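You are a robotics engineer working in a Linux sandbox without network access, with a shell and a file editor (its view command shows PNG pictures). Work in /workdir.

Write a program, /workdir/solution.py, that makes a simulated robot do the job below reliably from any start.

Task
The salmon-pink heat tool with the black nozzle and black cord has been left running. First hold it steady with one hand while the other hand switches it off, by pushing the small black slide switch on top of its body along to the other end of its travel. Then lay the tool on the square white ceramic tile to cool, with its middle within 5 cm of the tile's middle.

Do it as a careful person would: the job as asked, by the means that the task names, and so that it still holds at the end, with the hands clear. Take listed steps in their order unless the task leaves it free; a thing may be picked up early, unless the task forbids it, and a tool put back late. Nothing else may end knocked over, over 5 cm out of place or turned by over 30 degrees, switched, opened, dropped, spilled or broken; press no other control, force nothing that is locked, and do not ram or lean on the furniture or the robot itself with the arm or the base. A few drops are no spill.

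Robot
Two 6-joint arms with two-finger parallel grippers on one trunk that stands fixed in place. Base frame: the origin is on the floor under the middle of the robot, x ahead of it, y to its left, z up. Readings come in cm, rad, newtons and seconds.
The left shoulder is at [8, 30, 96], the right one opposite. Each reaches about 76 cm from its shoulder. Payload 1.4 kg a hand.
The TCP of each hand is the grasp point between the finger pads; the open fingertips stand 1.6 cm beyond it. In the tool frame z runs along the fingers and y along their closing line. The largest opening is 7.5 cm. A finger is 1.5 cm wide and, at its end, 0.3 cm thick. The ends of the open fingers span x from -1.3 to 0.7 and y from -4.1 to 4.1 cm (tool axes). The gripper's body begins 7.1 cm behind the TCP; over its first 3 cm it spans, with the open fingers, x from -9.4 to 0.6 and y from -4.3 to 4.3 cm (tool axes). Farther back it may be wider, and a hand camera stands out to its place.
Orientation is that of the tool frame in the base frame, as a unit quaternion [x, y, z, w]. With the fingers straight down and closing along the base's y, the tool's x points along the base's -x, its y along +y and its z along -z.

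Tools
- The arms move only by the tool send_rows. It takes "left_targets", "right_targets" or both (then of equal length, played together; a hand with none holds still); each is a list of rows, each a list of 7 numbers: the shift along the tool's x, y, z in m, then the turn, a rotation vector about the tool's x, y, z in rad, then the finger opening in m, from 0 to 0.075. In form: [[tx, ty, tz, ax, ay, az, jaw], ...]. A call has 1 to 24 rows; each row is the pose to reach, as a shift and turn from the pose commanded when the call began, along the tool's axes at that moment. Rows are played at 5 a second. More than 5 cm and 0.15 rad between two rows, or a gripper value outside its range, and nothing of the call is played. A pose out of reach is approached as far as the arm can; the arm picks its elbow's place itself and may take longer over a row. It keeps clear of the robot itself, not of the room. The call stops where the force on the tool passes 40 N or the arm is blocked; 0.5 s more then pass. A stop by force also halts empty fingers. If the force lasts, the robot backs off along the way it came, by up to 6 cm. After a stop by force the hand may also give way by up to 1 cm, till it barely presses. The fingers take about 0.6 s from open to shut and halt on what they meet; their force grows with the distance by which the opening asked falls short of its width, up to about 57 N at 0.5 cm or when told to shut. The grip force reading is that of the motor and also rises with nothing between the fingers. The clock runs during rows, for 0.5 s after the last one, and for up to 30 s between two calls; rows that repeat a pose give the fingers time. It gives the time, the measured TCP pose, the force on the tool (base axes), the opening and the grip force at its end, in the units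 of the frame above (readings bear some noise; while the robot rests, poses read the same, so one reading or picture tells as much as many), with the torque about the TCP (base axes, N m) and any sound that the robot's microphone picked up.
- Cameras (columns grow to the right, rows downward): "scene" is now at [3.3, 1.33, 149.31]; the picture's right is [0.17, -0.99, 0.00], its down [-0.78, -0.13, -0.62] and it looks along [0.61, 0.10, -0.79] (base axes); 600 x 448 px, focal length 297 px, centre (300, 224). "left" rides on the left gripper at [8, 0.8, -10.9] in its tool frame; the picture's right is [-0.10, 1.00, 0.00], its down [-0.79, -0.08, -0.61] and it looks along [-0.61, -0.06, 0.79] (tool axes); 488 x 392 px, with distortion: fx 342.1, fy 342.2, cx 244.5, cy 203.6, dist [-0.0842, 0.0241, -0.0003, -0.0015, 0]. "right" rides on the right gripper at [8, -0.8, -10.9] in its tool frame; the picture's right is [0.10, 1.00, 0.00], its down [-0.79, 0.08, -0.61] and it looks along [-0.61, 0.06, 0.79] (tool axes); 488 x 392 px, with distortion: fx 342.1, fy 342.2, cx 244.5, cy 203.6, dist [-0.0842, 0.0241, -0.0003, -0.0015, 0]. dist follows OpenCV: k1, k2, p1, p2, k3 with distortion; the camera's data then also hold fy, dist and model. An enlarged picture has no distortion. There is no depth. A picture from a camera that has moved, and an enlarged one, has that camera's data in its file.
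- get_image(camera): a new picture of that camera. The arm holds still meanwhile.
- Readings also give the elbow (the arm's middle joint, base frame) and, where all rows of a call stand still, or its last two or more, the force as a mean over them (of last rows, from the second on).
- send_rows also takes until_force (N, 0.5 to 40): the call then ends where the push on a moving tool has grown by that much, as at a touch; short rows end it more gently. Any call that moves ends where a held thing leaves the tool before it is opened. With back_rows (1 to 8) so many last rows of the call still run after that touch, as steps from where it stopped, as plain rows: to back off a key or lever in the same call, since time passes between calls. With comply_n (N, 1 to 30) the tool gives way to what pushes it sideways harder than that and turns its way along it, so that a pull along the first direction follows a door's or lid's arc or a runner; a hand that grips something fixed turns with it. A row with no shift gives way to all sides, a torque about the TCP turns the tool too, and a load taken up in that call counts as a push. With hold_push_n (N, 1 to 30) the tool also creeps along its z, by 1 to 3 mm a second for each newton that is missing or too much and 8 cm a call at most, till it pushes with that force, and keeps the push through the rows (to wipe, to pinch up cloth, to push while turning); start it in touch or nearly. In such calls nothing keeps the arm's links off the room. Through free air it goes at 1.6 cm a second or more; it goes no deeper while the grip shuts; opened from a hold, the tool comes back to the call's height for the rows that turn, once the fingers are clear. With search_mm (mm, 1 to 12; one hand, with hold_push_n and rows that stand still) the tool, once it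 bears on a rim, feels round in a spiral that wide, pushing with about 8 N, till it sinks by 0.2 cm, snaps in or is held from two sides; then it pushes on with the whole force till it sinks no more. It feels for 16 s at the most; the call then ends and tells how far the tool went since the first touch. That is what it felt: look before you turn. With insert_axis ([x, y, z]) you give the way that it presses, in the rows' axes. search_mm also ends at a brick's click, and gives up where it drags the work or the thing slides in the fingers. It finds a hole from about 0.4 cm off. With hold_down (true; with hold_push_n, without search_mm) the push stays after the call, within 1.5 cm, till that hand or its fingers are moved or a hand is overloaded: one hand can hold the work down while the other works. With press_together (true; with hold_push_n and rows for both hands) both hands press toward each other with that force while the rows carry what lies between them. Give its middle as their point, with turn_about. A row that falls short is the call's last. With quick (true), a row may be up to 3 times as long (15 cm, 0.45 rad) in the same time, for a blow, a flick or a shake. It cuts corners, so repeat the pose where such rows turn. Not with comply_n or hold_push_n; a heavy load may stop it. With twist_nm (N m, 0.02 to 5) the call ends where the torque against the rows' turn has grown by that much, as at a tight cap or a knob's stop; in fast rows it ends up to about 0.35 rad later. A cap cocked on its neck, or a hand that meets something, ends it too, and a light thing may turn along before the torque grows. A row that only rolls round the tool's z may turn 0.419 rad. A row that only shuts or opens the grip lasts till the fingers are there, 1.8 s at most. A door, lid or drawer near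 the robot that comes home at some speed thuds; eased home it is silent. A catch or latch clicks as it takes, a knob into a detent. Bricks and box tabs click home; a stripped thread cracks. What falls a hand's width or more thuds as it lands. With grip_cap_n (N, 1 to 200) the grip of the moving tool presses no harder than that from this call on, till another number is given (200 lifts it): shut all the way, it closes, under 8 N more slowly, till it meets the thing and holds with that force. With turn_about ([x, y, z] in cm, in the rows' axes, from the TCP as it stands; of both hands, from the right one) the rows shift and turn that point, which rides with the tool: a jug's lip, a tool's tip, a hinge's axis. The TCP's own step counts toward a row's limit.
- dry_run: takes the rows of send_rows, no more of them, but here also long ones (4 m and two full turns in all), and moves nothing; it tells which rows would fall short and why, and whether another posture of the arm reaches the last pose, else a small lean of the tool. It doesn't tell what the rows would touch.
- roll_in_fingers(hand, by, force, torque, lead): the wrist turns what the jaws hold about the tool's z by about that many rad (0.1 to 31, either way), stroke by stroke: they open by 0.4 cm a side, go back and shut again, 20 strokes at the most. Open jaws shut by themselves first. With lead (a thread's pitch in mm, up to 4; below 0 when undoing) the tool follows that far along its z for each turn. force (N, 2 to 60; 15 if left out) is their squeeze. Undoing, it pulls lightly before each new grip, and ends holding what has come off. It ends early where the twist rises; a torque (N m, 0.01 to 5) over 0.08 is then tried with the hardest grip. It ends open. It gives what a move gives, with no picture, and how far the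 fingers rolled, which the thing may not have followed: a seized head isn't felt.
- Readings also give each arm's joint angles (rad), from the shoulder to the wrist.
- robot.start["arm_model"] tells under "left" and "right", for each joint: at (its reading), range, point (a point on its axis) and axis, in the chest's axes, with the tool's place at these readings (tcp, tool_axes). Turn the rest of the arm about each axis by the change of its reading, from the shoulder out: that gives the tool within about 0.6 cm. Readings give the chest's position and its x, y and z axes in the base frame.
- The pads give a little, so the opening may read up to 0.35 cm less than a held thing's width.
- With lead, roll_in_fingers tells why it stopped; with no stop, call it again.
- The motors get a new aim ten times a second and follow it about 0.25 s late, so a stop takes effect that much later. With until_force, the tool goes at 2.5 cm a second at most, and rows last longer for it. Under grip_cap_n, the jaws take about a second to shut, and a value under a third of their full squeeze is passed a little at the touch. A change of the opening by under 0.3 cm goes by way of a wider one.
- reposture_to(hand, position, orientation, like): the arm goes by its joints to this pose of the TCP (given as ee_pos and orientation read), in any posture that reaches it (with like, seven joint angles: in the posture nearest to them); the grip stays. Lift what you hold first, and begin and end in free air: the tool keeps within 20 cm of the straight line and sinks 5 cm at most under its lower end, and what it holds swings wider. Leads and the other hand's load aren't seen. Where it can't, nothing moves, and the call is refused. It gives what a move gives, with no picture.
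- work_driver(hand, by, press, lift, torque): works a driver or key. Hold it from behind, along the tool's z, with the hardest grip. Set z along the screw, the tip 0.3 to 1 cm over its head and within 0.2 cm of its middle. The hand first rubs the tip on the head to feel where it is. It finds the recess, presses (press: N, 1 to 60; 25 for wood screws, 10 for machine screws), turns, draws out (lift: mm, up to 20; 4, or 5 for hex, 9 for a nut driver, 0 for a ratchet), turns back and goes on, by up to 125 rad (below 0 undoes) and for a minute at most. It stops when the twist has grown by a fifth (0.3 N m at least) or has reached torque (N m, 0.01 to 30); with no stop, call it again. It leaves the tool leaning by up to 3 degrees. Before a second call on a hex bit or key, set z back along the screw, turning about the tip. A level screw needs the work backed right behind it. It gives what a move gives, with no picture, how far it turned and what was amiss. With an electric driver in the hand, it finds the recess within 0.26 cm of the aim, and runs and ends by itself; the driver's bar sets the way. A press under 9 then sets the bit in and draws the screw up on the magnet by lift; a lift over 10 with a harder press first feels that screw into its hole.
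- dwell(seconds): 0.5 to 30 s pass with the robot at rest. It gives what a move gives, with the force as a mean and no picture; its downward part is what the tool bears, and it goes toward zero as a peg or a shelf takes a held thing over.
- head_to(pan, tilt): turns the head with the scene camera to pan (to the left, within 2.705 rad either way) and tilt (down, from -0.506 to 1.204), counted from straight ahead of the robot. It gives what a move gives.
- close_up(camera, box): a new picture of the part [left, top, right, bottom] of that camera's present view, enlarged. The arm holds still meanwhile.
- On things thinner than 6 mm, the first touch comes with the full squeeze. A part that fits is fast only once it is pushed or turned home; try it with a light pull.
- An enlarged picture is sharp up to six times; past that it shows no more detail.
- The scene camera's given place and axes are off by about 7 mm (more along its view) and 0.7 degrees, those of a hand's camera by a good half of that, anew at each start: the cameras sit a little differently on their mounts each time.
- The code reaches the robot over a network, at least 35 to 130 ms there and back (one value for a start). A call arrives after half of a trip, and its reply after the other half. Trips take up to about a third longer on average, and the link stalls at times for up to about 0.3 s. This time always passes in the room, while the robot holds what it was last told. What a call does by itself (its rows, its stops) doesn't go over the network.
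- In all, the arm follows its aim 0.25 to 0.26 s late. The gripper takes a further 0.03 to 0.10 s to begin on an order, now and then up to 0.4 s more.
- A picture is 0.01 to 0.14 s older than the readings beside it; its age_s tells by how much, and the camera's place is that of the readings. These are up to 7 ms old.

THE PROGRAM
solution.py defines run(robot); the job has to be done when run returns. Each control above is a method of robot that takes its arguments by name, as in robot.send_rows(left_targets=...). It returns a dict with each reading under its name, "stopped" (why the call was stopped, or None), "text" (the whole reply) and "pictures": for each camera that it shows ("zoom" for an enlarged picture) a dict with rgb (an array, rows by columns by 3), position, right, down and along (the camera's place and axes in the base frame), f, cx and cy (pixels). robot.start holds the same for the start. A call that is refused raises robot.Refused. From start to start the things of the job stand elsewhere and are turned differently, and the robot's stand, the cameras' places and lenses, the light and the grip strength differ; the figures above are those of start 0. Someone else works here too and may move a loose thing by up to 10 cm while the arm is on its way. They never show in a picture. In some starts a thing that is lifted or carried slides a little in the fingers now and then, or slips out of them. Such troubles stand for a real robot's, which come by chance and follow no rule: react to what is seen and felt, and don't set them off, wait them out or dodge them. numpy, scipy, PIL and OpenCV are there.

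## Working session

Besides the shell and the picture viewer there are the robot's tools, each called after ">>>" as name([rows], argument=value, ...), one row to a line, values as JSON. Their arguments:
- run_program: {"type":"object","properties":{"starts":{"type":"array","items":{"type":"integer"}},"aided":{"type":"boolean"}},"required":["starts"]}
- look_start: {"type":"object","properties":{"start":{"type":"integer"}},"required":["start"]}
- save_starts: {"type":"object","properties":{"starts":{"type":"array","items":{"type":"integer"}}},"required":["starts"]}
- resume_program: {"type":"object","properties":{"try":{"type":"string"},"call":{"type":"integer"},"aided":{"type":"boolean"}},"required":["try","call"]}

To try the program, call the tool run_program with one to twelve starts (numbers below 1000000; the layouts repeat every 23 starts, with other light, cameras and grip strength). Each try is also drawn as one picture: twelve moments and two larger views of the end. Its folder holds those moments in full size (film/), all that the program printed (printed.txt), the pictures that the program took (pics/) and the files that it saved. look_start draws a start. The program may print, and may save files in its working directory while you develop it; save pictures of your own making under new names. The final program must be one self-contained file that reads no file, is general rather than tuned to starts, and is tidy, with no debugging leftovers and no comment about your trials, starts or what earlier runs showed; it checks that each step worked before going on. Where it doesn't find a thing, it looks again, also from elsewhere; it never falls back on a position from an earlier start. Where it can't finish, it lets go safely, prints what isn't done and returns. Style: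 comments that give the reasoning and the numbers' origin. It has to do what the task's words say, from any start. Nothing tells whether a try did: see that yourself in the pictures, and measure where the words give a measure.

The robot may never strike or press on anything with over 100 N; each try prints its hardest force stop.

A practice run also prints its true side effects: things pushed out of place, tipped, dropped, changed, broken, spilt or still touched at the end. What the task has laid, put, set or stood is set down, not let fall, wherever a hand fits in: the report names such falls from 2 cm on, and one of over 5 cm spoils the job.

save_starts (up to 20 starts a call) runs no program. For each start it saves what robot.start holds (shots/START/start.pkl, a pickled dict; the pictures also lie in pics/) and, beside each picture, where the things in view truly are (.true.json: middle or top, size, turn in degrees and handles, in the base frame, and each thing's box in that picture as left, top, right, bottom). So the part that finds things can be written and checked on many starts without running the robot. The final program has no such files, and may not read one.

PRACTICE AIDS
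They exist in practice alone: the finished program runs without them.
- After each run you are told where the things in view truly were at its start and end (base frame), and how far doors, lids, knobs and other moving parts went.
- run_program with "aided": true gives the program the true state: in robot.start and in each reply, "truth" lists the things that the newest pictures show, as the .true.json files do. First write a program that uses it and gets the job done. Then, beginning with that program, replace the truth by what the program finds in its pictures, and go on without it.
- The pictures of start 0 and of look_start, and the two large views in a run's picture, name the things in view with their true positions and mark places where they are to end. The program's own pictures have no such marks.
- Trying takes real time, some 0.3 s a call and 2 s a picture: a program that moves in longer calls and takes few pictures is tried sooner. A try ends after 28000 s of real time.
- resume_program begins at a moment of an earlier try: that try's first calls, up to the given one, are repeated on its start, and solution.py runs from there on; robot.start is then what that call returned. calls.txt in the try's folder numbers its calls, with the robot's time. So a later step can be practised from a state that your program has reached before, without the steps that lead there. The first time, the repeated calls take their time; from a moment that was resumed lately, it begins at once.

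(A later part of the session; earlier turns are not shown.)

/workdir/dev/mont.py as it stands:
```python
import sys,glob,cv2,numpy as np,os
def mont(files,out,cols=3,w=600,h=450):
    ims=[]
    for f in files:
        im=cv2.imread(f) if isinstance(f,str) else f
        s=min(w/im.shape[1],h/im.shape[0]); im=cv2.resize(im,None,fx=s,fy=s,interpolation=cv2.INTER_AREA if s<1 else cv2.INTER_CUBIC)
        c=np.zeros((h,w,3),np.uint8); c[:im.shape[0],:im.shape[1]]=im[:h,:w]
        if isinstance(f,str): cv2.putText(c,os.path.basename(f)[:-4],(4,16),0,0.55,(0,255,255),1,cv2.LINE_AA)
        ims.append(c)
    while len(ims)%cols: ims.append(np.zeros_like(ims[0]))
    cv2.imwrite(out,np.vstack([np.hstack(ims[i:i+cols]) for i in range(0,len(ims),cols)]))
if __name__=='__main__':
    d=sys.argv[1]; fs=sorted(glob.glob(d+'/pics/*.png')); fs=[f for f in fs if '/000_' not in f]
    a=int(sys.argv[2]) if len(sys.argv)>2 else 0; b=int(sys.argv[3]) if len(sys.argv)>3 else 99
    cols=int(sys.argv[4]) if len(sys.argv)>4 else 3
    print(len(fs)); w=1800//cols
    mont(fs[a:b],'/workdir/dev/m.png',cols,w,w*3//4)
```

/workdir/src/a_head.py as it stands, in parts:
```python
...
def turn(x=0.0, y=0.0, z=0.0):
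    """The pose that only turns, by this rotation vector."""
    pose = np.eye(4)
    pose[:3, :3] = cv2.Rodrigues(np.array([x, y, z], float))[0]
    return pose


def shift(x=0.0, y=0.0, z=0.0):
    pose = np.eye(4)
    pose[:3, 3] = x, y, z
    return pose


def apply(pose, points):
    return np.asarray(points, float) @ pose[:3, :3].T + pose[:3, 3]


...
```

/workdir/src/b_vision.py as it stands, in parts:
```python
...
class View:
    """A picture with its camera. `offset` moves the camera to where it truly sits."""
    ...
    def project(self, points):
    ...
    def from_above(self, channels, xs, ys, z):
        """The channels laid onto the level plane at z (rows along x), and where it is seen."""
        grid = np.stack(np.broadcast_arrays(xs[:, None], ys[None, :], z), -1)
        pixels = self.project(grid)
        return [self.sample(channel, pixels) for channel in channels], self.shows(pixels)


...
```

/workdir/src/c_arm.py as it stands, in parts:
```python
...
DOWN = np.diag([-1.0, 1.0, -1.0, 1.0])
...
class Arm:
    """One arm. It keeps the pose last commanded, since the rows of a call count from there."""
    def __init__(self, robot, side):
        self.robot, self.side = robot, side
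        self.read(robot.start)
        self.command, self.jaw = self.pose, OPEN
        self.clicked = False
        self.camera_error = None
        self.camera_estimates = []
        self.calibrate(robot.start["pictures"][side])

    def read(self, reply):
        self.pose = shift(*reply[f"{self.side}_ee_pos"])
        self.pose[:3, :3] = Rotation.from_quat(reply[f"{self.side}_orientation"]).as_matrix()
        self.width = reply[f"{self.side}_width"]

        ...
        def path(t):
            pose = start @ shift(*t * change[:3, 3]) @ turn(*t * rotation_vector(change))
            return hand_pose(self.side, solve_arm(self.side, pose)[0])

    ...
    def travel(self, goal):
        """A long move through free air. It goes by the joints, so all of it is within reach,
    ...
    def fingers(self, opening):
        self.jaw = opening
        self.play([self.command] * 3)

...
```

>>> run_program(starts=[0,3,4,6,10,14], aided=true)

```text
start 0: the program ran to its end; ended at 490 s after 308 calls; force stops 0; side effects: none; picture: runs/008_start0/film.png
truly, at the start (base frame, cm): craft heat tool middle [63.8, 14.6, 78.5], turned 82.0 degrees; drying tile top [62.1, -8.9, 76.7], turned 38.0 degrees; printed box card middle [64.3, 38.0, 76.2], turned -108.0 degrees; pale paper offcut middle [68.2, 33.8, 76.0], its own corners [[68.1, 35.6, 76.0], [67.3, 32.6, 76.0], [68.4, 32.1, 76.0], [68.9, 34.8, 76.0]], 100% lying open; kraft paper offcut middle [69.0, 34.0, 76.0], its own corners [[68.3, 35.8, 76.0], [67.9, 32.5, 76.0], [69.8, 32.1, 76.0], [70.1, 35.6, 76.0]], 100% lying open; ceramic drying tile middle [62.1, -8.9, 76.3], turned 38.0 degrees; red painted card middle [77.7, 36.7, 77.0], turned -4.0 degrees; dyed paper sheet middle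 [79.4, 32.3, 76.8], its own corners [[73.8, 33.5, 76.5], [75.5, 28.4, 76.0], [85.0, 31.2, 77.2], [83.1, 36.1, 77.5]], 100% lying open
truly, at the end (base frame, cm): craft heat tool middle [48.1, 10.5, 78.5], turned 56.0 degrees; heat tool switch middle [48.7, 11.2, 81.2], slid to 0.9 (shut 0.0, open 0.9); drying tile top [62.1, -8.9, 76.7], turned 38.0 degrees; printed box card middle [64.3, 38.0, 76.2], turned -108.0 degrees; kraft paper offcut middle [69.0, 34.0, 76.0], its own corners [[68.3, 35.8, 76.0], [67.9, 32.5, 76.0], [69.8, 32.1, 76.0], [70.1, 35.6, 76.0]], 100% lying open; ceramic drying tile middle [62.1, -8.9, 76.3], turned 38.0 degrees
truly, parts that move: heat tool switch slides from 0 (shut) to 9 (open) mm: 9 at the start, 9 to 9 on the way, 9 at the end
The left hand takes the tool to take it anew.
The left hand takes the tool to take it anew.
The left hand takes the tool to take it anew.
The left hand takes the tool to take it anew.
The left hand takes the tool to take it anew.
The left hand takes the tool to take it anew.
The left hand takes the tool to take it anew.
The left hand takes the tool to take it anew.
The left hand takes the tool to take it anew.
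The left hand takes the tool to take it anew.
The left hand takes the tool to take it anew.
The left hand takes the tool to take it anew.
Not done: the heat tool is still running.

start 3: the program ran to its end; ended at 440 s after 308 calls; force stops 0; side effects: none; picture: runs/008_start3/film.png
truly, at the start (base frame, cm): craft heat tool middle [56.5, 14.1, 78.4], turned -1.0 degrees; drying tile top [63.8, -12.5, 76.7], turned -32.0 degrees; printed box card middle [59.3, 38.0, 76.2], turned -108.0 degrees; pale paper offcut middle [63.2, 33.8, 76.0], its own corners [[63.2, 35.7, 76.0], [62.3, 32.6, 76.0], [63.3, 32.2, 76.0], [63.9, 34.8, 76.0]], 100% lying open; kraft paper offcut middle [64.0, 34.0, 76.0], its own corners [[63.4, 35.8, 76.0], [62.9, 32.5, 76.0], [64.8, 32.1, 76.0], [65.1, 35.6, 76.0]], 100% lying open; white paper sliver middle [64.4, 36.1, 76.2], its own corners [[63.7, 36.5, 76.3], [63.4, 36.2, 76.3], [65.2, 35.5, 76.2], [65.3, 36.0, 76.2]], 100% lying open; kraft paper offcut middle [64.4, 37.5, 76.2], its own corners [[63.5, 38.3, 76.2], [63.7, 37.5, 76.2], [65.2, 36.1, 76.2], [65.2, 37.9, 76.2]], 100% lying open; ceramic drying tile middle [63.8, -12.5, 76.3], turned -32.0 degrees; red painted card middle [72.7, 36.7, 77.0], turned -4.0 degrees; dyed paper sheet middle [74.4, 32.3, 77.0], its own corners [[68.9, 33.5, 76.5], [70.5, 28.4, 76.5], [80.0, 31.2, 77.6], [78.2, 36.1, 77.5]], 100% lying open; red tape runner middle [81.9, 32.0, 76.6], turned -90.0 degrees; blue marker middle [82.2, 39.7, 76.8], turned -86.0 degrees; grey craft mat middle [70.0, 60.0, 76.1], turned -90.0 degrees
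truly, at the end (base frame, cm): craft heat tool middle [47.6, 11.0, 78.5], turned 39.0 degrees; heat tool switch middle [48.4, 11.5, 81.2], slid to 0.9 (shut 0.0, open 0.9); drying tile top [63.8, -12.5, 76.7], turned -32.0 degrees; printed box card middle [59.3, 38.0, 76.2], turned -108.0 degrees; kraft paper offcut middle [64.0, 34.0, 76.0], its own corners [[63.4, 35.8, 76.0], [62.9, 32.5, 76.0], [64.8, 32.1, 76.0], [65.1, 35.6, 76.0]], 100% lying open; dyed paper strip middle [68.9, 44.4, 76.5], its own corners [[65.6, 42.4, 76.7], [66.6, 40.9, 76.9], [72.3, 46.5, 76.2], [72.3, 46.5, 76.2]], 100% lying open; ceramic drying tile middle [63.8, -12.5, 76.3], turned -32.0 degrees; dyed paper strip middle [70.9, 47.1, 76.3], its own corners [[65.6, 45.4, 76.2], [66.2, 44.2, 76.3], [76.1, 48.5, 76.4], [75.7, 50.1, 76.3]], 100% lying open
truly, parts that move: heat tool switch slides from 0 (shut) to 9 (open) mm: 9 at the start, 9 to 9 on the way, 9 at the end
The left hand takes the tool to take it anew.
The left hand takes the tool to take it anew.
The left hand takes the tool to take it anew.
The left hand takes the tool to take it anew.
The left hand takes the tool to take it anew.
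The left hand takes the tool to take it anew.
The left hand takes the tool to take it anew.
The left hand takes the tool to take it anew.
The left hand takes the tool to take it anew.
The left hand takes the tool to take it anew.
The left hand takes the tool to take it anew.
The left hand takes the tool to take it anew.
Not done: the heat tool is still running.

start 4: the program ran to its end; ended at 435 s after 324 calls; force stops 0; side effects: none; picture: runs/008_start4/film.png
truly, at the start (base frame, cm): craft heat tool middle [51.8, 17.1, 78.4], turned -160.0 degrees; drying tile top [44.9, -6.8, 76.7], turned -16.0 degrees; printed box card middle [54.3, 33.0, 76.2], turned -108.0 degrees; pale paper offcut middle [58.2, 28.8, 76.0], its own corners [[58.2, 30.7, 76.0], [57.3, 27.6, 76.0], [58.3, 27.2, 76.0], [58.9, 29.8, 76.0]], 100% lying open; kraft paper offcut middle [59.0, 29.0, 76.0], its own corners [[58.4, 30.8, 76.0], [57.9, 27.5, 76.0], [59.8, 27.1, 76.0], [60.1, 30.6, 76.0]], 100% lying open; white paper sliver middle [59.4, 31.1, 76.2], its own corners [[58.7, 31.5, 76.3], [58.4, 31.2, 76.3], [60.2, 30.5, 76.2], [60.3, 31.0, 76.2]], 100% lying open; kraft paper offcut middle [59.4, 32.5, 76.2], its own corners [[58.5, 33.3, 76.2], [58.7, 32.5, 76.2], [60.2, 31.1, 76.2], [60.2, 32.9, 76.2]], 100% lying open; ceramic drying tile middle [44.9, -6.8, 76.3], turned -16.0 degrees; dyed paper strip middle [63.9, 39.4, 76.5], its own corners [[60.6, 37.4, 76.7], [61.6, 35.9, 76.9], [67.3, 41.5, 76.2], [67.3, 41.5, 76.2]], 100% lying open; red painted card middle [67.7, 31.7, 77.0], turned -4.0 degrees; wide paper strip middle [66.8, 40.2, 76.2], its own corners [[58.6, 43.1, 76.2], [58.1, 40.0, 76.2], [75.3, 37.4, 76.2], [75.2, 40.4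, 76.2]], 100% lying open; dyed paper sheet middle [69.4, 27.3, 77.0], its own corners [[63.9, 28.5, 76.5], [65.5, 23.4, 76.5], [75.0, 26.2, 77.6], [73.2, 31.1, 77.5]], 100% lying open; dyed paper strip middle [67.3, 41.6, 76.3], its own corners [[69.0, 44.9, 76.2], [64.2, 39.3, 76.5], [65.4, 38.1, 76.5], [70.4, 44.0, 76.2]], 100% lying open; glue bottle middle [66.6, 48.5, 78.1], turned 143.0 degrees; grey craft mat middle [65.0, 55.0, 76.1], turned -90.0 degrees; red tape runner middle [76.9, 27.0, 76.6], turned -90.0 degrees
truly, at the end (base frame, cm): craft heat tool middle [45.5, -6.7, 79.2], turned 75.0 degrees; heat tool switch middle [45.9, -5.2, 82.1], slid to 0.0 (shut 0.0, open 0.9); drying tile top [44.9, -6.8, 76.7], turned -16.0 degrees; printed box card middle [54.3, 33.0, 76.2], turned -108.0 degrees; paper triangle middle [60.3, 46.6, 76.2], its own corners [[59.5, 47.0, 76.2], [59.9, 45.3, 76.2], [59.9, 45.3, 76.2], [61.4, 47.5, 76.2]], 100% lying open; kraft paper offcut middle [59.4, 32.5, 76.2], its own corners [[58.5, 33.3, 76.2], [58.7, 32.5, 76.2], [60.2, 31.1, 76.2], [60.2, 32.9, 76.2]], 100% lying open; ceramic drying tile middle [44.9, -6.8, 76.3], turned -16.0 degrees; dyed paper strip middle [63.9, 39.4, 76.5], its own corners [[60.6, 37.4, 76.7], [61.6, 35.9, 76.9], [67.3, 41.5, 76.2], [67.3, 41.5, 76.2]], 100% lying open; dyed paper strip middle [65.9, 42.1, 76.3], its own corners [[60.6, 40.4, 76.2], [61.2, 39.2, 76.3], [71.1, 43.5, 76.4], [70.7, 45.1, 76.3]], 100% lying open; glue bottle middle [66.6, 48.5, 78.1], turned 143.0 degrees; wide paper strip middle [66.8, 40.2, 76.2], its own corners [[58.6, 43.1, 76.2], [58.1, 40.0, 76.2], [75.3, 37.4, 76.2], [75.2, 40.4, 76.2]], 100% lying open; grey craft mat middle [65.0, 55.0, 76.1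], turned -90.0 degrees; dyed paper strip middle [67.3, 41.6, 76.3], its own corners [[69.0, 44.9, 76.2], [64.2, 39.3, 76.5], [65.4, 38.1, 76.5], [70.4, 44.0, 76.2]], 100% lying open; bread tile middle [63.8, 60.8, 76.2], turned -91.0 degrees; red painted card middle [67.7, 31.7, 77.0], turned -4.0 degrees; dyed paper strip middle [69.6, 42.0, 76.2], its own corners [[71.7, 46.1, 76.2], [66.1, 38.9, 76.2], [67.6, 37.8, 76.2], [73.0, 45.2, 76.2]], 100% lying open
truly, parts that move: heat tool switch slides from 0 (shut) to 9 (open) mm: 9 at the start, -0 to 9 on the way, 0 at the end; inner tile bottom flap turns from 180 (shut) to 0 (open) degrees: 12.1 at the start, 12.1 to 12.1 on the way, 12.1 at the end; inner tile right flap turns from 180 (shut) to 0 (open) degrees: 28.1 at the start, 28.1 to 28.1 on the way, 28.1 at the end
The left hand takes the tool to hold it for switching off.
The right hand takes the tool to lay it on the tile.
The right hand takes the tool to lay it on the tile.
The right hand takes the tool to lay it on the tile.
The right hand takes the tool to lay it on the tile.
The right hand takes the tool to lay it on the tile.
The right hand takes the tool to lay it on the tile.
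The right hand takes the tool to lay it on the tile.
The right hand takes the tool to lay it on the tile.
The right hand takes the tool to lay it on the tile.
Done: the heat tool is off and lies on the tile.

start 6: the program ran to its end; ended at 97 s after 73 calls; force stops 0; side effects: none; picture: runs/008_start6/film.png
truly, at the start (base frame, cm): craft heat tool middle [65.7, 14.0, 78.5], turned 122.0 degrees; drying tile top [67.6, -9.2, 76.7], turned -147.0 degrees; printed box card middle [59.3, 38.0, 76.2], turned -108.0 degrees; pale paper offcut middle [63.2, 33.8, 76.0], its own corners [[63.2, 35.7, 76.0], [62.3, 32.6, 76.0], [63.3, 32.2, 76.0], [63.9, 34.8, 76.0]], 100% lying open; kraft paper offcut middle [64.0, 34.0, 76.0], its own corners [[63.4, 35.8, 76.0], [62.9, 32.5, 76.0], [64.8, 32.1, 76.0], [65.1, 35.6, 76.0]], 100% lying open; white paper sliver middle [64.4, 36.1, 76.2], its own corners [[63.7, 36.5, 76.3], [63.4, 36.2, 76.3], [65.2, 35.5, 76.2], [65.3, 36.0, 76.2]], 100% lying open; kraft paper offcut middle [64.4, 37.5, 76.2], its own corners [[63.5, 38.3, 76.2], [63.7, 37.5, 76.2], [65.2, 36.1, 76.2], [65.2, 37.9, 76.2]], 100% lying open; dyed paper strip middle [68.9, 44.4, 76.5], its own corners [[65.6, 42.4, 76.7], [66.6, 40.9, 76.9], [72.3, 46.5, 76.2], [72.3, 46.5, 76.2]], 100% lying open; red painted card middle [72.7, 36.7, 77.0], turned -4.0 degrees; dyed paper sheet middle [74.4, 32.3, 77.0], its own corners [[68.9, 33.5, 76.5], [70.5, 28.4, 76.5], [80.0, 31.2, 77.6], [78.2, 36.1, 77.5]], 100% lying open; ceramic drying tile middle [67.6, -9.2, 76.3], turned -147.0 degrees; dyed paper strip middle [74.6, 47.0, 76.2], its own corners [[76.7, 51.1, 76.2], [71.1, 43.9, 76.2], [72.6, 42.8, 76.2], [78.0, 50.2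, 76.2]], 100% lying open; red tape runner middle [81.9, 32.0, 76.6], turned -90.0 degrees; grey craft mat middle [70.0, 60.0, 76.1], turned -90.0 degrees
truly, at the end (base frame, cm): craft heat tool middle [66.9, -7.3, 79.2], turned 146.0 degrees; heat tool switch middle [65.4, -6.3, 81.9], slid to 0.0 (shut 0.0, open 0.9); drying tile top [68.0, -9.4, 76.7], turned -148.0 degrees; printed box card middle [59.3, 38.0, 76.2], turned -108.0 degrees; dyed paper strip middle [68.9, 44.4, 76.5], its own corners [[65.6, 42.4, 76.7], [66.6, 40.9, 76.9], [72.3, 46.5, 76.2], [72.3, 46.5, 76.2]], 100% lying open; dyed paper strip middle [70.9, 47.1, 76.3], its own corners [[65.6, 45.4, 76.2], [66.2, 44.2, 76.3], [76.1, 48.5, 76.4], [75.7, 50.1, 76.3]], 100% lying open
truly, parts that move: heat tool switch slides from 0 (shut) to 9 (open) mm: 9 at the start, -0 to 9 on the way, 0 at the end
The left hand takes the tool to hold it for switching off.
Done: the heat tool is off and lies on the tile.

start 10: the program ran to its end; ended at 136 s after 95 calls; force stops 0; side effects: none; picture: runs/008_start10/film.png
truly, at the start (base frame, cm): craft heat tool middle [45.3, 1.3, 78.4], turned -95.0 degrees; drying tile top [59.0, -14.6, 76.7], turned 168.0 degrees; printed box card middle [54.3, 33.0, 76.2], turned -108.0 degrees; pale paper offcut middle [58.2, 28.8, 76.0], its own corners [[58.2, 30.7, 76.0], [57.3, 27.6, 76.0], [58.3, 27.2, 76.0], [58.9, 29.8, 76.0]], 100% lying open; kraft paper offcut middle [59.0, 29.0, 76.0], its own corners [[58.4, 30.8, 76.0], [57.9, 27.5, 76.0], [59.8, 27.1, 76.0], [60.1, 30.6, 76.0]], 100% lying open; white paper sliver middle [59.4, 31.1, 76.2], its own corners [[58.7, 31.5, 76.3], [58.4, 31.2, 76.3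], [60.2, 30.5, 76.2], [60.3, 31.0, 76.2]], 100% lying open; kraft paper offcut middle [59.4, 32.5, 76.2], its own corners [[58.5, 33.3, 76.2], [58.7, 32.5, 76.2], [60.2, 31.1, 76.2], [60.2, 32.9, 76.2]], 100% lying open; ceramic drying tile middle [59.0, -14.6, 76.3], turned 168.0 degrees; dyed paper strip middle [63.9, 39.4, 76.5], its own corners [[60.6, 37.4, 76.7], [61.6, 35.9, 76.9], [67.3, 41.5, 76.2], [67.3, 41.5, 76.2]], 100% lying open; red painted card middle [67.7, 31.7, 77.0], turned -4.0 degrees; wide paper strip middle [66.8, 40.2, 76.2], its own corners [[58.6, 43.1, 76.2], [58.1, 40.0, 76.2], [75.3, 37.4, 76.2], [75.2, 40.4, 76.2]], 100% lying open; dyed paper sheet middle [69.4, 27.3, 77.0], its own corners [[63.9, 28.5, 76.5], [65.5, 23.4, 76.5], [75.0, 26.2, 77.6], [73.2, 31.1, 77.5]], 100% lying open; dyed paper strip middle [69.6, 42.0, 76.2], its own corners [[71.7, 46.1, 76.2], [66.1, 38.9, 76.2], [67.6, 37.8, 76.2], [73.0, 45.2, 76.2]], 100% lying open; glue bottle middle [66.6, 48.5, 78.1], turned 143.0 degrees; grey craft mat middle [65.0, 55.0, 76.1], turned -90.0 degrees; blue marker middle [77.2, 34.7, 76.8], turned -86.0 degrees
truly, at the end (base frame, cm): craft heat tool middle [58.0, -14.4, 79.2], turned 120.0 degrees; heat tool switch middle [57.0, -12.9, 81.9], slid to 0.0 (shut 0.0, open 0.9); drying tile top [59.0, -14.6, 76.7], turned 168.0 degrees; printed box card middle [53.8, 33.4, 76.2], turned -104.0 degrees; dyed paper strip middle [63.5, 41.0, 76.4], its own corners [[59.8, 40.1, 76.5], [60.4, 38.3, 76.7], [67.4, 42.0, 76.3], [67.4, 42.0, 76.3]], 100% lying open; kraft paper offcut middle [60.5, 28.9, 76.0], its own corners [[58.6, 29.0, 76.0], [61.4, 27.3, 76.0], [62.5, 28.8, 76.0], [59.5, 30.5, 76.0]], 100% lying open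; ceramic drying tile middle [59.0, -14.6, 76.3], turned 168.0 degrees; dyed paper strip middle [66.1, 43.4, 76.3], its own corners [[60.6, 42.9, 76.2], [60.9, 41.6, 76.3], [71.4, 43.8, 76.4], [71.4, 45.4, 76.3]], 100% lying open; glue bottle middle [66.6, 48.5, 78.1], turned 143.0 degrees; grey craft mat middle [65.0, 55.0, 76.1], turned -90.0 degrees; wide paper strip middle [67.0, 41.0, 76.2], its own corners [[59.1, 44.8, 76.2], [58.3, 41.7, 76.2], [75.1, 37.4, 76.2], [75.3, 40.3, 76.2]], 100% lying open; dyed paper strip middle [67.3, 42.6, 76.3], its own corners [[69.6, 45.7, 76.2], [64.0, 40.9, 76.5], [65.0, 39.5, 76.6], [70.8, 44.5, 76.2]], 100% lying open; red painted card middle [66.5, 33.9, 77.0], turned -15.0 degrees; dyed paper sheet middle [66.1, 31.4, 77.0], its own corners [[61.5, 34.6, 76.5], [61.1, 29.3, 76.6], [70.9, 28.3, 77.6], [71.1, 33.5, 77.4]], 100% lying open; bread tile middle [63.8, 60.8, 76.2], turned -91.0 degrees; inner tile left flap middle [63.9, 64.3, 76.3], turned to 16.1 degrees (shut 180.0, open 0.0)
truly, parts that move: inner tile bottom flap turns from 180 (shut) to 0 (open) degrees: 12.1 at the start, 12.1 to 12.1 on the way, 12.1 at the end; inner tile left flap turns from 180 (shut) to 0 (open) degrees: 16.1 at the start, 16.1 to 16.1 on the way, 16.1 at the end; heat tool switch slides from 0 (shut) to 9 (open) mm: 9 at the start, -0 to 9 on the way, 0 at the end; inner tile right flap turns from 180 (shut) to 0 (open) degrees: 28.1 at the start, 28.1 to 28.1 on the way, 28.1 at the end
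The left hand takes the tool to take it anew.
The left hand takes the tool to hold it for switching off.
Done: the heat tool is off and lies on the tile.

start 14: the program ran to its end; ended at 301 s after 216 calls; force stops 1, the hardest at 40 N; side effects: none; picture: runs/008_start14/film.png
truly, at the start (base frame, cm): craft heat tool middle [46.2, 14.7, 78.4], turned 166.0 degrees; heat tool switch middle [45.4, 14.9, 81.2], slid to 0.9 (shut 0.0, open 0.9); drying tile top [52.0, -8.9, 76.7], turned 166.0 degrees; printed box card middle [54.3, 33.0, 76.2], turned -108.0 degrees; pale paper offcut middle [58.2, 28.8, 76.0], its own corners [[58.2, 30.7, 76.0], [57.3, 27.6, 76.0], [58.3, 27.2, 76.0], [58.9, 29.8, 76.0]], 100% lying open; kraft paper offcut middle [59.0, 29.0, 76.0], its own corners [[58.4, 30.8, 76.0], [57.9, 27.5, 76.0], [59.8, 27.1, 76.0], [60.1, 30.6, 76.0]], 100% lying open; white paper sliver middle [59.4, 31.1, 76.2], its own corners [[58.7, 31.5, 76.3], [58.4, 31.2, 76.3], [60.2, 30.5, 76.2], [60.3, 31.0, 76.2]], 100% lying open; kraft paper offcut middle [59.4, 32.5, 76.2], its own corners [[58.5, 33.3, 76.2], [58.7, 32.5, 76.2], [60.2, 31.1, 76.2], [60.2, 32.9, 76.2]], 100% lying open; ceramic drying tile middle [52.0, -8.9, 76.3], turned 166.0 degrees; dyed paper strip middle [63.9, 39.4, 76.5], its own corners [[60.6, 37.4, 76.7], [61.6, 35.9, 76.9], [67.3, 41.5, 76.2], [67.3, 41.5, 76.2]], 100% lying open; red painted card middle [67.7, 31.7, 77.0], turned -4.0 degrees; wide paper strip middle [66.8, 40.2, 76.2], its own corners [[58.6, 43.1, 76.2], [58.1, 40.0, 76.2], [75.3, 37.4, 76.2], [75.2, 40.4, 76.2]], 100% lying open; dyed paper sheet middle [69.4, 27.3, 77.0], its own corners [[63.9, 28.5, 76.5], [65.5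, 23.4, 76.5], [75.0, 26.2, 77.6], [73.2, 31.1, 77.5]], 100% lying open; glue bottle middle [66.6, 48.5, 78.1], turned 143.0 degrees; grey craft mat middle [65.0, 55.0, 76.1], turned -90.0 degrees; blue marker middle [77.2, 34.7, 76.8], turned -86.0 degrees
truly, at the end (base frame, cm): craft heat tool middle [48.9, -9.1, 79.2], turned 134.0 degrees; heat tool switch middle [47.6, -7.8, 81.9], slid to 0.0 (shut 0.0, open 0.9); drying tile top [52.0, -8.9, 76.7], turned 166.0 degrees; printed box card middle [54.3, 33.0, 76.2], turned -108.0 degrees; kraft paper offcut middle [59.4, 32.5, 76.2], its own corners [[58.5, 33.3, 76.2], [58.7, 32.5, 76.2], [60.2, 31.1, 76.2], [60.2, 32.9, 76.2]], 100% lying open; pale paper offcut middle [58.2, 28.8, 76.0], its own corners [[58.2, 30.7, 76.0], [57.3, 27.6, 76.0], [58.3, 27.2, 76.0], [58.9, 29.8, 76.0]], 100% lying open; white paper sliver middle [59.4, 31.1, 76.2], its own corners [[58.7, 31.5, 76.3], [58.4, 31.2, 76.3], [60.2, 30.5, 76.2], [60.3, 31.0, 76.2]], 100% lying open; kraft paper offcut middle [59.0, 29.0, 76.0], its own corners [[58.4, 30.8, 76.0], [57.9, 27.5, 76.0], [59.8, 27.1, 76.0], [60.1, 30.6, 76.0]], 100% lying open; dyed paper strip middle [63.9, 39.4, 76.5], its own corners [[60.6, 37.4, 76.7], [61.6, 35.9, 76.9], [67.3, 41.5, 76.2], [67.3, 41.5, 76.2]], 100% lying open; inner tile bottom flap middle [60.2, 60.9, 76.3], turned to 12.1 degrees (shut 180.0, open 0.0); ceramic drying tile middle [52.0, -8.9, 76.3], turned 166.0 degrees; dyed paper strip middle [65.9, 42.1, 76.3], its own corners [[60.6, 40.4, 76.2], [61.2, 39.2, 76.3], [71.1, 43.5, 76.4], [70.7, 45.1, 76.3]], 100% lying open; glue bottle middle [66.6, 48.5, 78.1], turned 143.0 degrees; wide paper strip middle [66.8, 40.2, 76.2], its own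 corners [[58.6, 43.1, 76.2], [58.1, 40.0, 76.2], [75.3, 37.4, 76.2], [75.2, 40.4, 76.2]], 100% lying open; grey craft mat middle [65.0, 55.0, 76.1], turned -90.0 degrees; dyed paper strip middle [67.3, 41.6, 76.3], its own corners [[69.0, 44.9, 76.2], [64.2, 39.3, 76.5], [65.4, 38.1, 76.5], [70.4, 44.0, 76.2]], 100% lying open
truly, parts that move: heat tool switch slides from 0 (shut) to 9 (open) mm: 9 at the start, 0 to 9 on the way, 0 at the end; inner tile bottom flap turns from 180 (shut) to 0 (open) degrees: 12.1 at the start, 12.1 to 12.1 on the way, 12.1 at the end; inner tile right flap turns from 180 (shut) to 0 (open) degrees: 28.1 at the start, 28.1 to 28.1 on the way, 28.1 at the end
The left hand takes the tool to hold it for switching off.
The right hand takes the tool to lay it on the tile.
Setback: the right arm stopped: stopped in row 5 (right hand): the force on the tool passed its limit at 40 N (the readings are from after the stop); the commanded pose is now the measured one.
The right hand takes the tool to lay it on the tile.
The right hand takes the tool to lay it on the tile.
Setback: the fingers are 5.2 cm apart, not on the barrel.
Setback: the fingers are 5.2 cm apart, not on the barrel.
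The right hand takes the tool to lay it on the tile.
Setback: this grasp does not reach the tile.
The right hand takes the tool to lay it on the tile.
Done: the heat tool is off and lies on the tile.
```

```bash
cd /workdir && for s in 0 3 4; do echo == $s; grep -E -A1 "peek|plan|carry|set_down|SETBACK" runs/008_start$s/debug.txt | grep -vE "^--|straight|locate" | head -28 | cut -c1-150; done; python3 - <<'EOF'
import sys; sys.path.insert(0,'dev')
from mont import mont
import glob,json,cv2
fs=[]
for s in (0,3,4,14):
    a=sorted(glob.glob(f'runs/008_start{s}/pics/*_scene.png'))
    for f in (a[1],a[2],a[3]):
        im=cv2.imread(f)[90:330,170:490].copy(); cv2.putText(im,f[9:16]+f[-13:-10],(2,12),0,.4,(0,255,255)); fs.append(im)
mont(fs,'dev/m.png',3,640,480)
EOF
```

```text
== 0
8s plan ('take it anew', 'left', array([2. , 0.3, 0.8]), array([-0.34, -0.32, -0.88]), '(48.0,10.0,78.4 y85 t0)')
8s pic 9 ['left']  T[63.8, 14.6, 78.5] y82.0 t2 sw0.9
30s carry ok (48.0,10.0,78.4 y85 t0)
34s set_down ok (48.4,9.8,78.4 y84 t0)
35s peek before open
35s pic 25 ['zoom']  T[48.3, 10.0, 78.5] y84.0 t3 sw0.9
37s peek after open
37s pic 27 ['zoom']  T[48.6, 10.1, 78.4] y57.0 t0 sw0.9
47s plan ('take it anew', 'left', array([2. , 0. , 0.2]), array([-0.17,  0.  , -0.98]), '(48.0,10.0,78.4 y85 t0)')
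59s pic 39 ['left']  T[48.7, 10.1, 78.5] y57.0 t2 sw0.9
70s carry ok (48.0,10.0,78.4 y85 t0)
73s set_down ok (48.3,9.8,78.3 y84 t0)
74s peek before open
74s pic 50 ['zoom']  T[48.3, 10.0, 78.5] y83.0 t1 sw0.9
76s peek after open
76s pic 52 ['zoom']  T[48.5, 10.3, 78.4] y57.0 t0 sw0.9
87s plan ('take it anew', 'left', array([2. , 0. , 0.2]), array([-0.17,  0.  , -0.98]), '(48.0,10.0,78.4 y85 t0)')
98s pic 64 ['left']  T[47.9, 10.7, 78.5] y55.0 t2 sw0.9
110s carry ok (48.0,10.0,78.4 y85 t0)
113s set_down ok (48.3,9.9,78.3 y84 t0)
114s peek before open
114s pic 75 ['zoom']  T[48.3, 10.1, 78.5] y84.0 t1 sw0.9
117s peek after open
117s pic 77 ['zoom']  T[48.5, 10.4, 78.4] y55.0 t0 sw0.9
128s plan ('take it anew', 'left', array([2. , 0. , 0.2]), array([-0.17,  0.  , -0.98]), '(48.0,10.0,78.4 y85 t0)')
139s pic 89 ['left']  T[47.8, 10.8, 78.5] y53.0 t2 sw0.9
150s carry ok (48.0,10.0,78.4 y85 t0)
154s set_down ok (48.3,9.8,78.3 y84 t0)
== 3
7s plan ('take it anew', 'left', array([2. , 0. , 0.2]), array([ 0.42,  0.  , -0.91]), '(46.0,8.0,78.4 y75 t0)')
7s pic 9 ['left']  T[56.5, 14.1, 78.4] y-1.0 t0
32s carry ok (46.0,8.0,78.4 y75 t0)
36s set_down ok (46.1,7.9,78.3 y75 t0)
36s peek before open
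36s pic 26 ['zoom']  T[46.5, 7.9, 78.5] y77.0 t3 sw0.9
38s peek after open
38s pic 28 ['zoom']  T[45.8, 8.7, 78.4] y45.0 t0 sw0.9
46s plan ('take it anew', 'left', array([2. , 0. , 0.2]), array([ 0.17,  0.  , -0.98]), '(48.0,10.0,78.4 y85 t0)')
55s pic 39 ['left']  T[45.8, 8.7, 78.5] y37.0 t2 sw0.9
68s carry ok (48.0,10.0,78.4 y85 t0)
72s set_down ok (48.1,9.9,78.2 y84 t0)
72s peek before open
72s pic 51 ['zoom']  T[48.3, 9.7, 78.5] y85.0 t1 sw0.9
74s peek after open
74s pic 53 ['zoom']  T[47.6, 10.3, 78.4] y58.0 t0 sw0.9
82s plan ('take it anew', 'left', array([2. , 0. , 0.2]), array([ 0.17,  0.  , -0.98]), '(48.0,10.0,78.4 y85 t0)')
90s pic 63 ['left']  T[47.5, 10.4, 78.5] y35.0 t2 sw0.9
102s carry ok (48.0,10.0,78.4 y85 t0)
105s set_down ok (48.1,10.0,78.1 y85 t0)
106s peek before open
106s pic 74 ['zoom']  T[48.5, 10.0, 78.4] y87.0 t0 sw0.9
108s peek after open
108s pic 76 ['zoom']  T[48.0, 10.3, 78.4] y63.0 t0 sw0.9
116s plan ('take it anew', 'left', array([2. , 0. , 0.2]), array([ 0.17,  0.  , -0.98]), '(48.0,10.0,78.4 y85 t0)')
123s pic 86 ['left']  T[47.7, 10.4, 78.5] y33.0 t2 sw0.9
137s carry ok (48.0,10.0,78.4 y85 t0)
141s set_down ok (48.2,10.0,78.0 y84 t0)
== 4
7s plan ('hold it for switching off', 'left', array([6. , 0. , 0.2]), array([-0.57,  0.  , -0.82]), '(44.0,18.0,78.4 y75 t0)')
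7s pic 9 ['left']  T[51.8, 17.1, 78.4] y-160.0 t0 sw0.9
35s carry ok (44.0,18.0,78.4 y75 t0)
38s set_down ok (48.8,17.8,79.6 y76 t0)
84s carry ok (44.7,-7.8,79.1 y80 t0)
84s pic 57 ['zoom']  T[48.4, -5.3, 82.1] y84.0 t4 sw0.0
87s set_down ok (48.0,-7.7,80.4 y83 t0)
87s deliver ok (48.0,-7.7,80.4 y83 t0)
89s peek before open
89s pic 61 ['zoom']  T[49.5, -5.9, 79.6] y83.0 t3 sw0.0
90s peek after open
90s pic 63 ['zoom']  T[51.3, -5.5, 79.3] y106.0 t3 sw0.0
101s plan ('lay it on the tile', 'right', array([2. , 0.1, 0.5]), array([ 0.17, -0.17, -0.97]), '(44.4,-7.7,79.1 y80 t0)')
111s pic 75 ['right']  T[51.2, -5.3, 79.3] y115.0 t3 sw0.0
124s carry ok (44.2,-6.0,79.1 y80 t0)
124s pic 85 ['zoom']  T[48.2, -5.5, 83.3] y85.0 t7 sw0.0
128s set_down ok (47.1,-5.0,80.2 y82 t0)
128s deliver ok (47.1,-5.0,80.2 y82 t0)
130s peek before open
130s pic 89 ['zoom']  T[48.9, -5.0, 80.6] y85.0 t3 sw0.0
131s peek after open
131s pic 91 ['zoom']  T[50.3, -5.0, 79.6] y97.0 t15 sw0.0
140s plan ('lay it on the tile', 'right', array([2. , 0.1, 0.5]), array([ 0.17, -0.17, -0.97]), '(44.2,-6.0,79.1 y80 t0)')
150s pic 103 ['right']  T[51.5, -4.7, 79.4] y100.0 t5 sw0.01
161s carry ok (43.6,-6.1,79.1 y80 t0)
161s pic 113 ['zoom']  T[48.1, -5.5, 83.6] y83.0 t9 sw0.0
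165s set_down ok (47.3,-4.8,80.8 y82 t0)
165s deliver ok (47.3,-4.8,80.8 y82 t0)
```

View /workdir/dev/m.png

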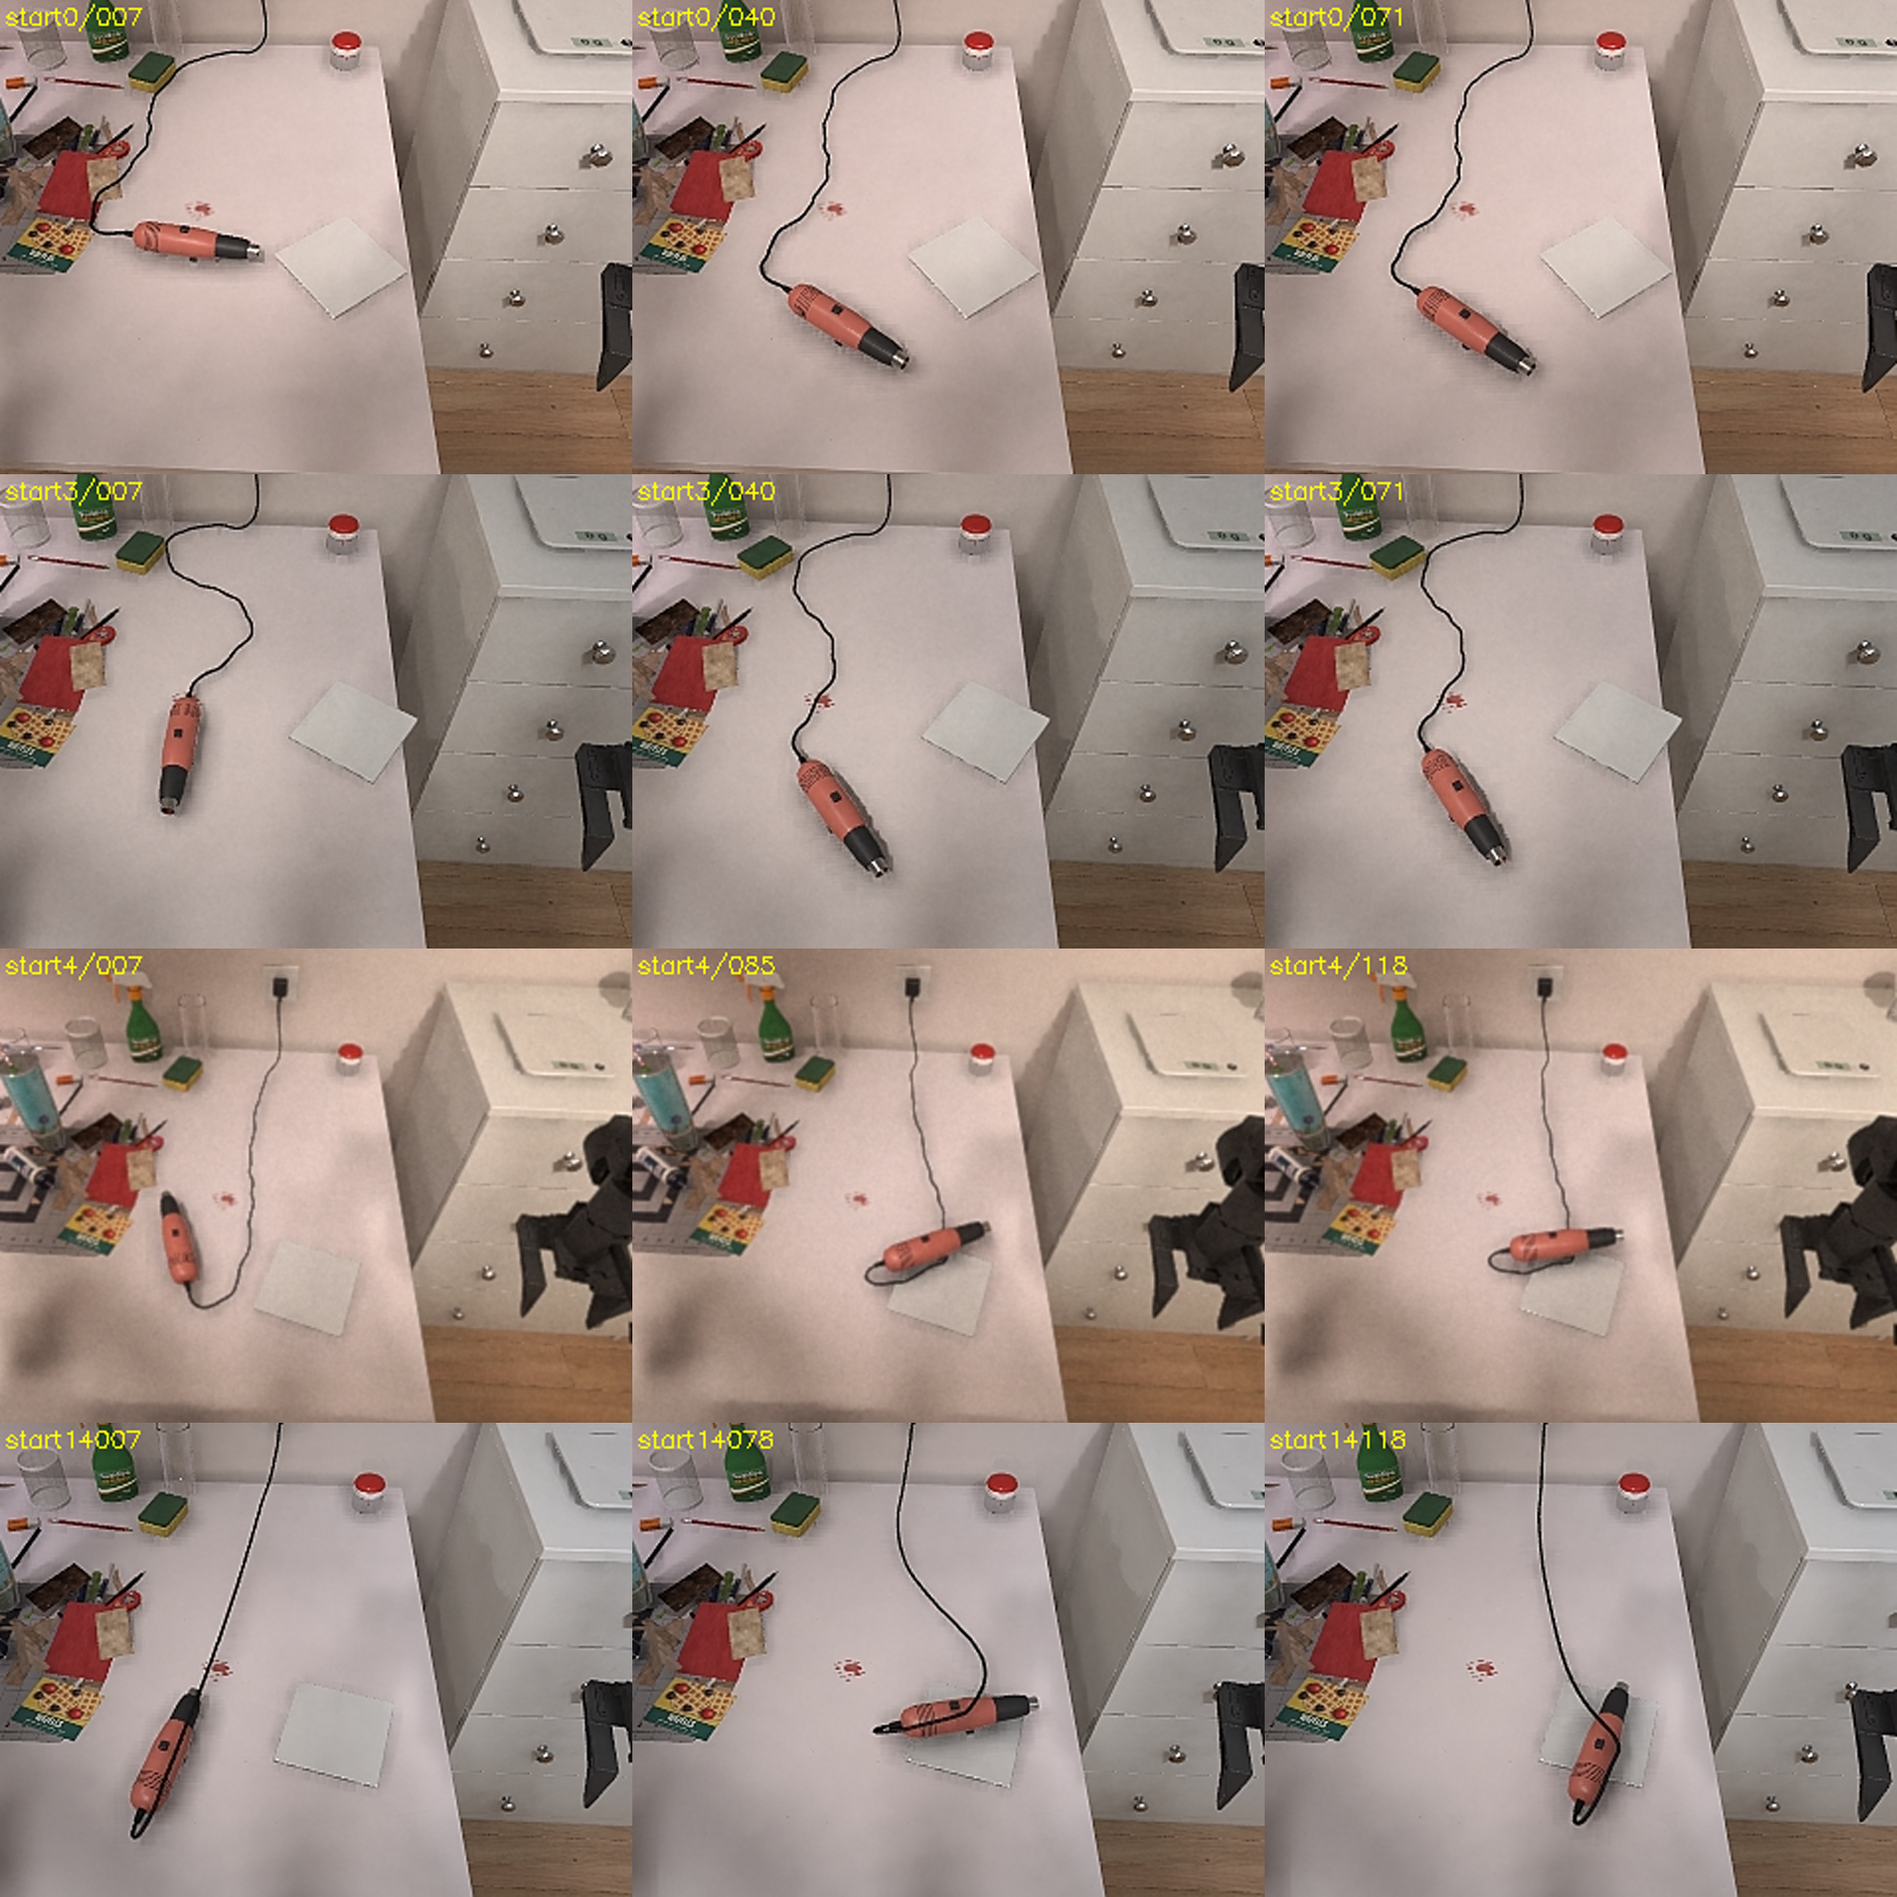

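```bash
cd /workdir && cat src/a_head.py src/b_vision.py src/c_arm.py > solution.py && cat >> solution.py <<'EOF'
import pickle
def run(robot):
    arm=Arm(robot,'right'); log=[]
    robot.head_to(pan=0,tilt=0.95)
    sc=View(robot.get_image(camera='scene')['pictures']['scene'])
    arm.fingers(0)
    D=np.radians
    for jaw,P in [(0,shift(42,6,88)@turn(z=D(90))@turn(y=-D(70))@turn(z=D(-90))@DOWN),
              (0,shift(42,6,88)@turn(z=D(90))@turn(x=D(-45))@turn(y=-D(70))@DOWN),
              (0,shift(42,6,88)@turn(z=D(90))@turn(x=D(45))@turn(y=-D(60))@turn(z=D(-90))@DOWN),
              (4.8,shift(42,6,88)@turn(z=D(90))@turn(y=-D(75))@turn(z=D(-140))@DOWN),
              (4.8,shift(42,6,88)@turn(z=D(90))@turn(y=-D(75))@turn(z=D(-50))@DOWN),
              (0,shift(42,6,88)@turn(z=D(90))@turn(y=-D(75))@turn(z=D(-140))@DOWN)]:
        arm.jaw=jaw
        arm.travel(P)
        c=sc.project(apply(arm.pose,(-2,0,-10)))
        p=robot.close_up(camera='scene',box=[int(v) for v in (c[0]-120,c[1]-90,c[0]+120,c[1]+90)])['pictures']['zoom']
        log.append((arm.pose,jaw,p))
    pickle.dump(log,open('log.pkl','wb'))
EOF
python3 - <<'EOF'
import sys; sys.path.insert(0,'/workdir/dev')
from mont import mont
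import cv2,pickle,numpy as np
exec(open('/workdir/src/a_head.py').read()+open('/workdir/src/b_vision.py').read())
ims=[]
for i in range(23):
    p=pickle.load(open(f'/workdir/shots/{i}/start.pkl','rb'))['pictures']['scene']; v=View(p)
    xs=np.arange(128,25,-.25); ys=np.arange(45,-30,-.25)
    ch,_=v.from_above(cv2.split(p['rgb'][:,:,::-1].copy()),xs,ys,76.5); im=np.dstack(ch); cv2.putText(im,str(i),(4,24),0,.9,(0,255,255),2); ims.append(im)
mont(ims,'/workdir/dev/m.png',8,240,330)
EOF
```

```text
(no output)
```

>>> run_program(starts=[16], aided=true)

```text
start 16: the program ran to its end; ended at 50 s after 33 calls; force stops 0; side effects: none; picture: runs/009_start16/film.png
truly, at the start (base frame, cm): craft heat tool middle [56.1, 25.0, 78.4], turned -45.0 degrees; heat tool switch middle [56.7, 24.4, 81.2], slid to 0.9 (shut 0.0, open 0.9); drying tile top [66.9, 3.5, 76.7], turned 149.0 degrees; printed box card middle [59.3, 43.0, 76.2], turned -108.0 degrees; pale paper offcut middle [63.2, 38.8, 76.0], its own corners [[63.2, 40.7, 76.0], [62.3, 37.6, 76.0], [63.3, 37.2, 76.0], [63.9, 39.8, 76.0]], 100% lying open; kraft paper offcut middle [64.0, 39.0, 76.0], its own corners [[63.4, 40.8, 76.0], [62.9, 37.5, 76.0], [64.8, 37.1, 76.0], [65.1, 40.6, 76.0]], 100% lying open; red painted card middle [72.7, 41.7, 77.0], turned -4.0 degrees; dyed paper sheet middle [74.4, 37.3, 77.0], its own corners [[68.9, 38.5, 76.5], [70.5, 33.4, 76.5], [80.0, 36.2, 77.6], [78.2, 41.1, 77.5]], 100% lying open; wide paper strip middle [71.8, 50.2, 76.2], its own corners [[63.6, 53.1, 76.2], [63.1, 50.0, 76.2], [80.3, 47.4, 76.2], [80.2, 50.4, 76.2]], 100% lying open; ceramic drying tile middle [66.9, 3.5, 76.3], turned 149.0 degrees; dyed paper strip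 middle [70.9, 52.1, 76.3], its own corners [[65.6, 50.4, 76.2], [66.2, 49.2, 76.3], [76.1, 53.5, 76.4], [75.7, 55.1, 76.3]], 100% lying open; red tape runner middle [81.9, 37.0, 76.6], turned -90.0 degrees; glue bottle middle [71.6, 58.5, 78.1], turned 143.0 degrees
truly, at the end (base frame, cm): craft heat tool middle [56.1, 25.0, 78.4], turned -45.0 degrees; heat tool switch middle [56.7, 24.4, 81.2], slid to 0.9 (shut 0.0, open 0.9); drying tile top [66.9, 3.5, 76.7], turned 149.0 degrees; printed box card middle [59.3, 43.0, 76.2], turned -108.0 degrees; ceramic drying tile middle [66.9, 3.5, 76.3], turned 149.0 degrees; pale paper offcut middle [63.2, 38.8, 76.0], its own corners [[63.2, 40.7, 76.0], [62.3, 37.6, 76.0], [63.3, 37.2, 76.0], [63.9, 39.8, 76.0]], 100% lying open; kraft paper offcut middle [64.0, 39.0, 76.0], its own corners [[63.4, 40.8, 76.0], [62.9, 37.5, 76.0], [64.8, 37.1, 76.0], [65.1, 40.6, 76.0]], 100% lying open; kraft paper offcut middle [64.4, 42.5, 76.2], its own corners [[63.5, 43.3, 76.2], [63.7, 42.5, 76.2], [65.2, 41.1, 76.2], [65.2, 42.9, 76.2]], 100% lying open; red painted card middle [72.7, 41.7, 77.0], turned -4.0 degrees; dyed paper strip middle [68.9, 49.4, 76.5], its own corners [[65.6, 47.4, 76.7], [66.6, 45.9, 76.9], [72.3, 51.5, 76.2], [72.3, 51.5, 76.2]], 100% lying open; dyed paper sheet middle [74.4, 37.3, 77.0], its own corners [[68.9, 38.5, 76.5], [70.5, 33.4, 76.5], [80.0, 36.2, 77.6], [78.2, 41.1, 77.5]], 100% lying open; wide paper strip middle [71.8, 50.2, 76.2], its own corners [[63.6, 53.1, 76.2], [63.1, 50.0, 76.2], [80.3, 47.4, 76.2], [80.2, 50.4, 76.2]], 100% lying open; dyed paper strip middle [70.9, 52.1, 76.3], its own corners [[65.6, 50.4, 76.2], [66.2, 49.2, 76.3], [76.1, 53.5, 76.4], [75.7, 55.1, 76.3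]], 100% lying open; dyed paper strip middle [72.3, 51.6, 76.3], its own corners [[74.0, 54.9, 76.2], [69.2, 49.3, 76.5], [70.4, 48.1, 76.5], [75.4, 54.0, 76.2]], 100% lying open; dyed paper strip middle [74.6, 52.0, 76.2], its own corners [[76.7, 56.1, 76.2], [71.1, 48.9, 76.2], [72.6, 47.8, 76.2], [78.0, 55.2, 76.2]], 100% lying open; red tape runner middle [81.9, 37.0, 76.6], turned -90.0 degrees
truly, parts that move: heat tool switch slides from 0 (shut) to 9 (open) mm: 9 at the start, 9 to 9 on the way, 9 at the end
```

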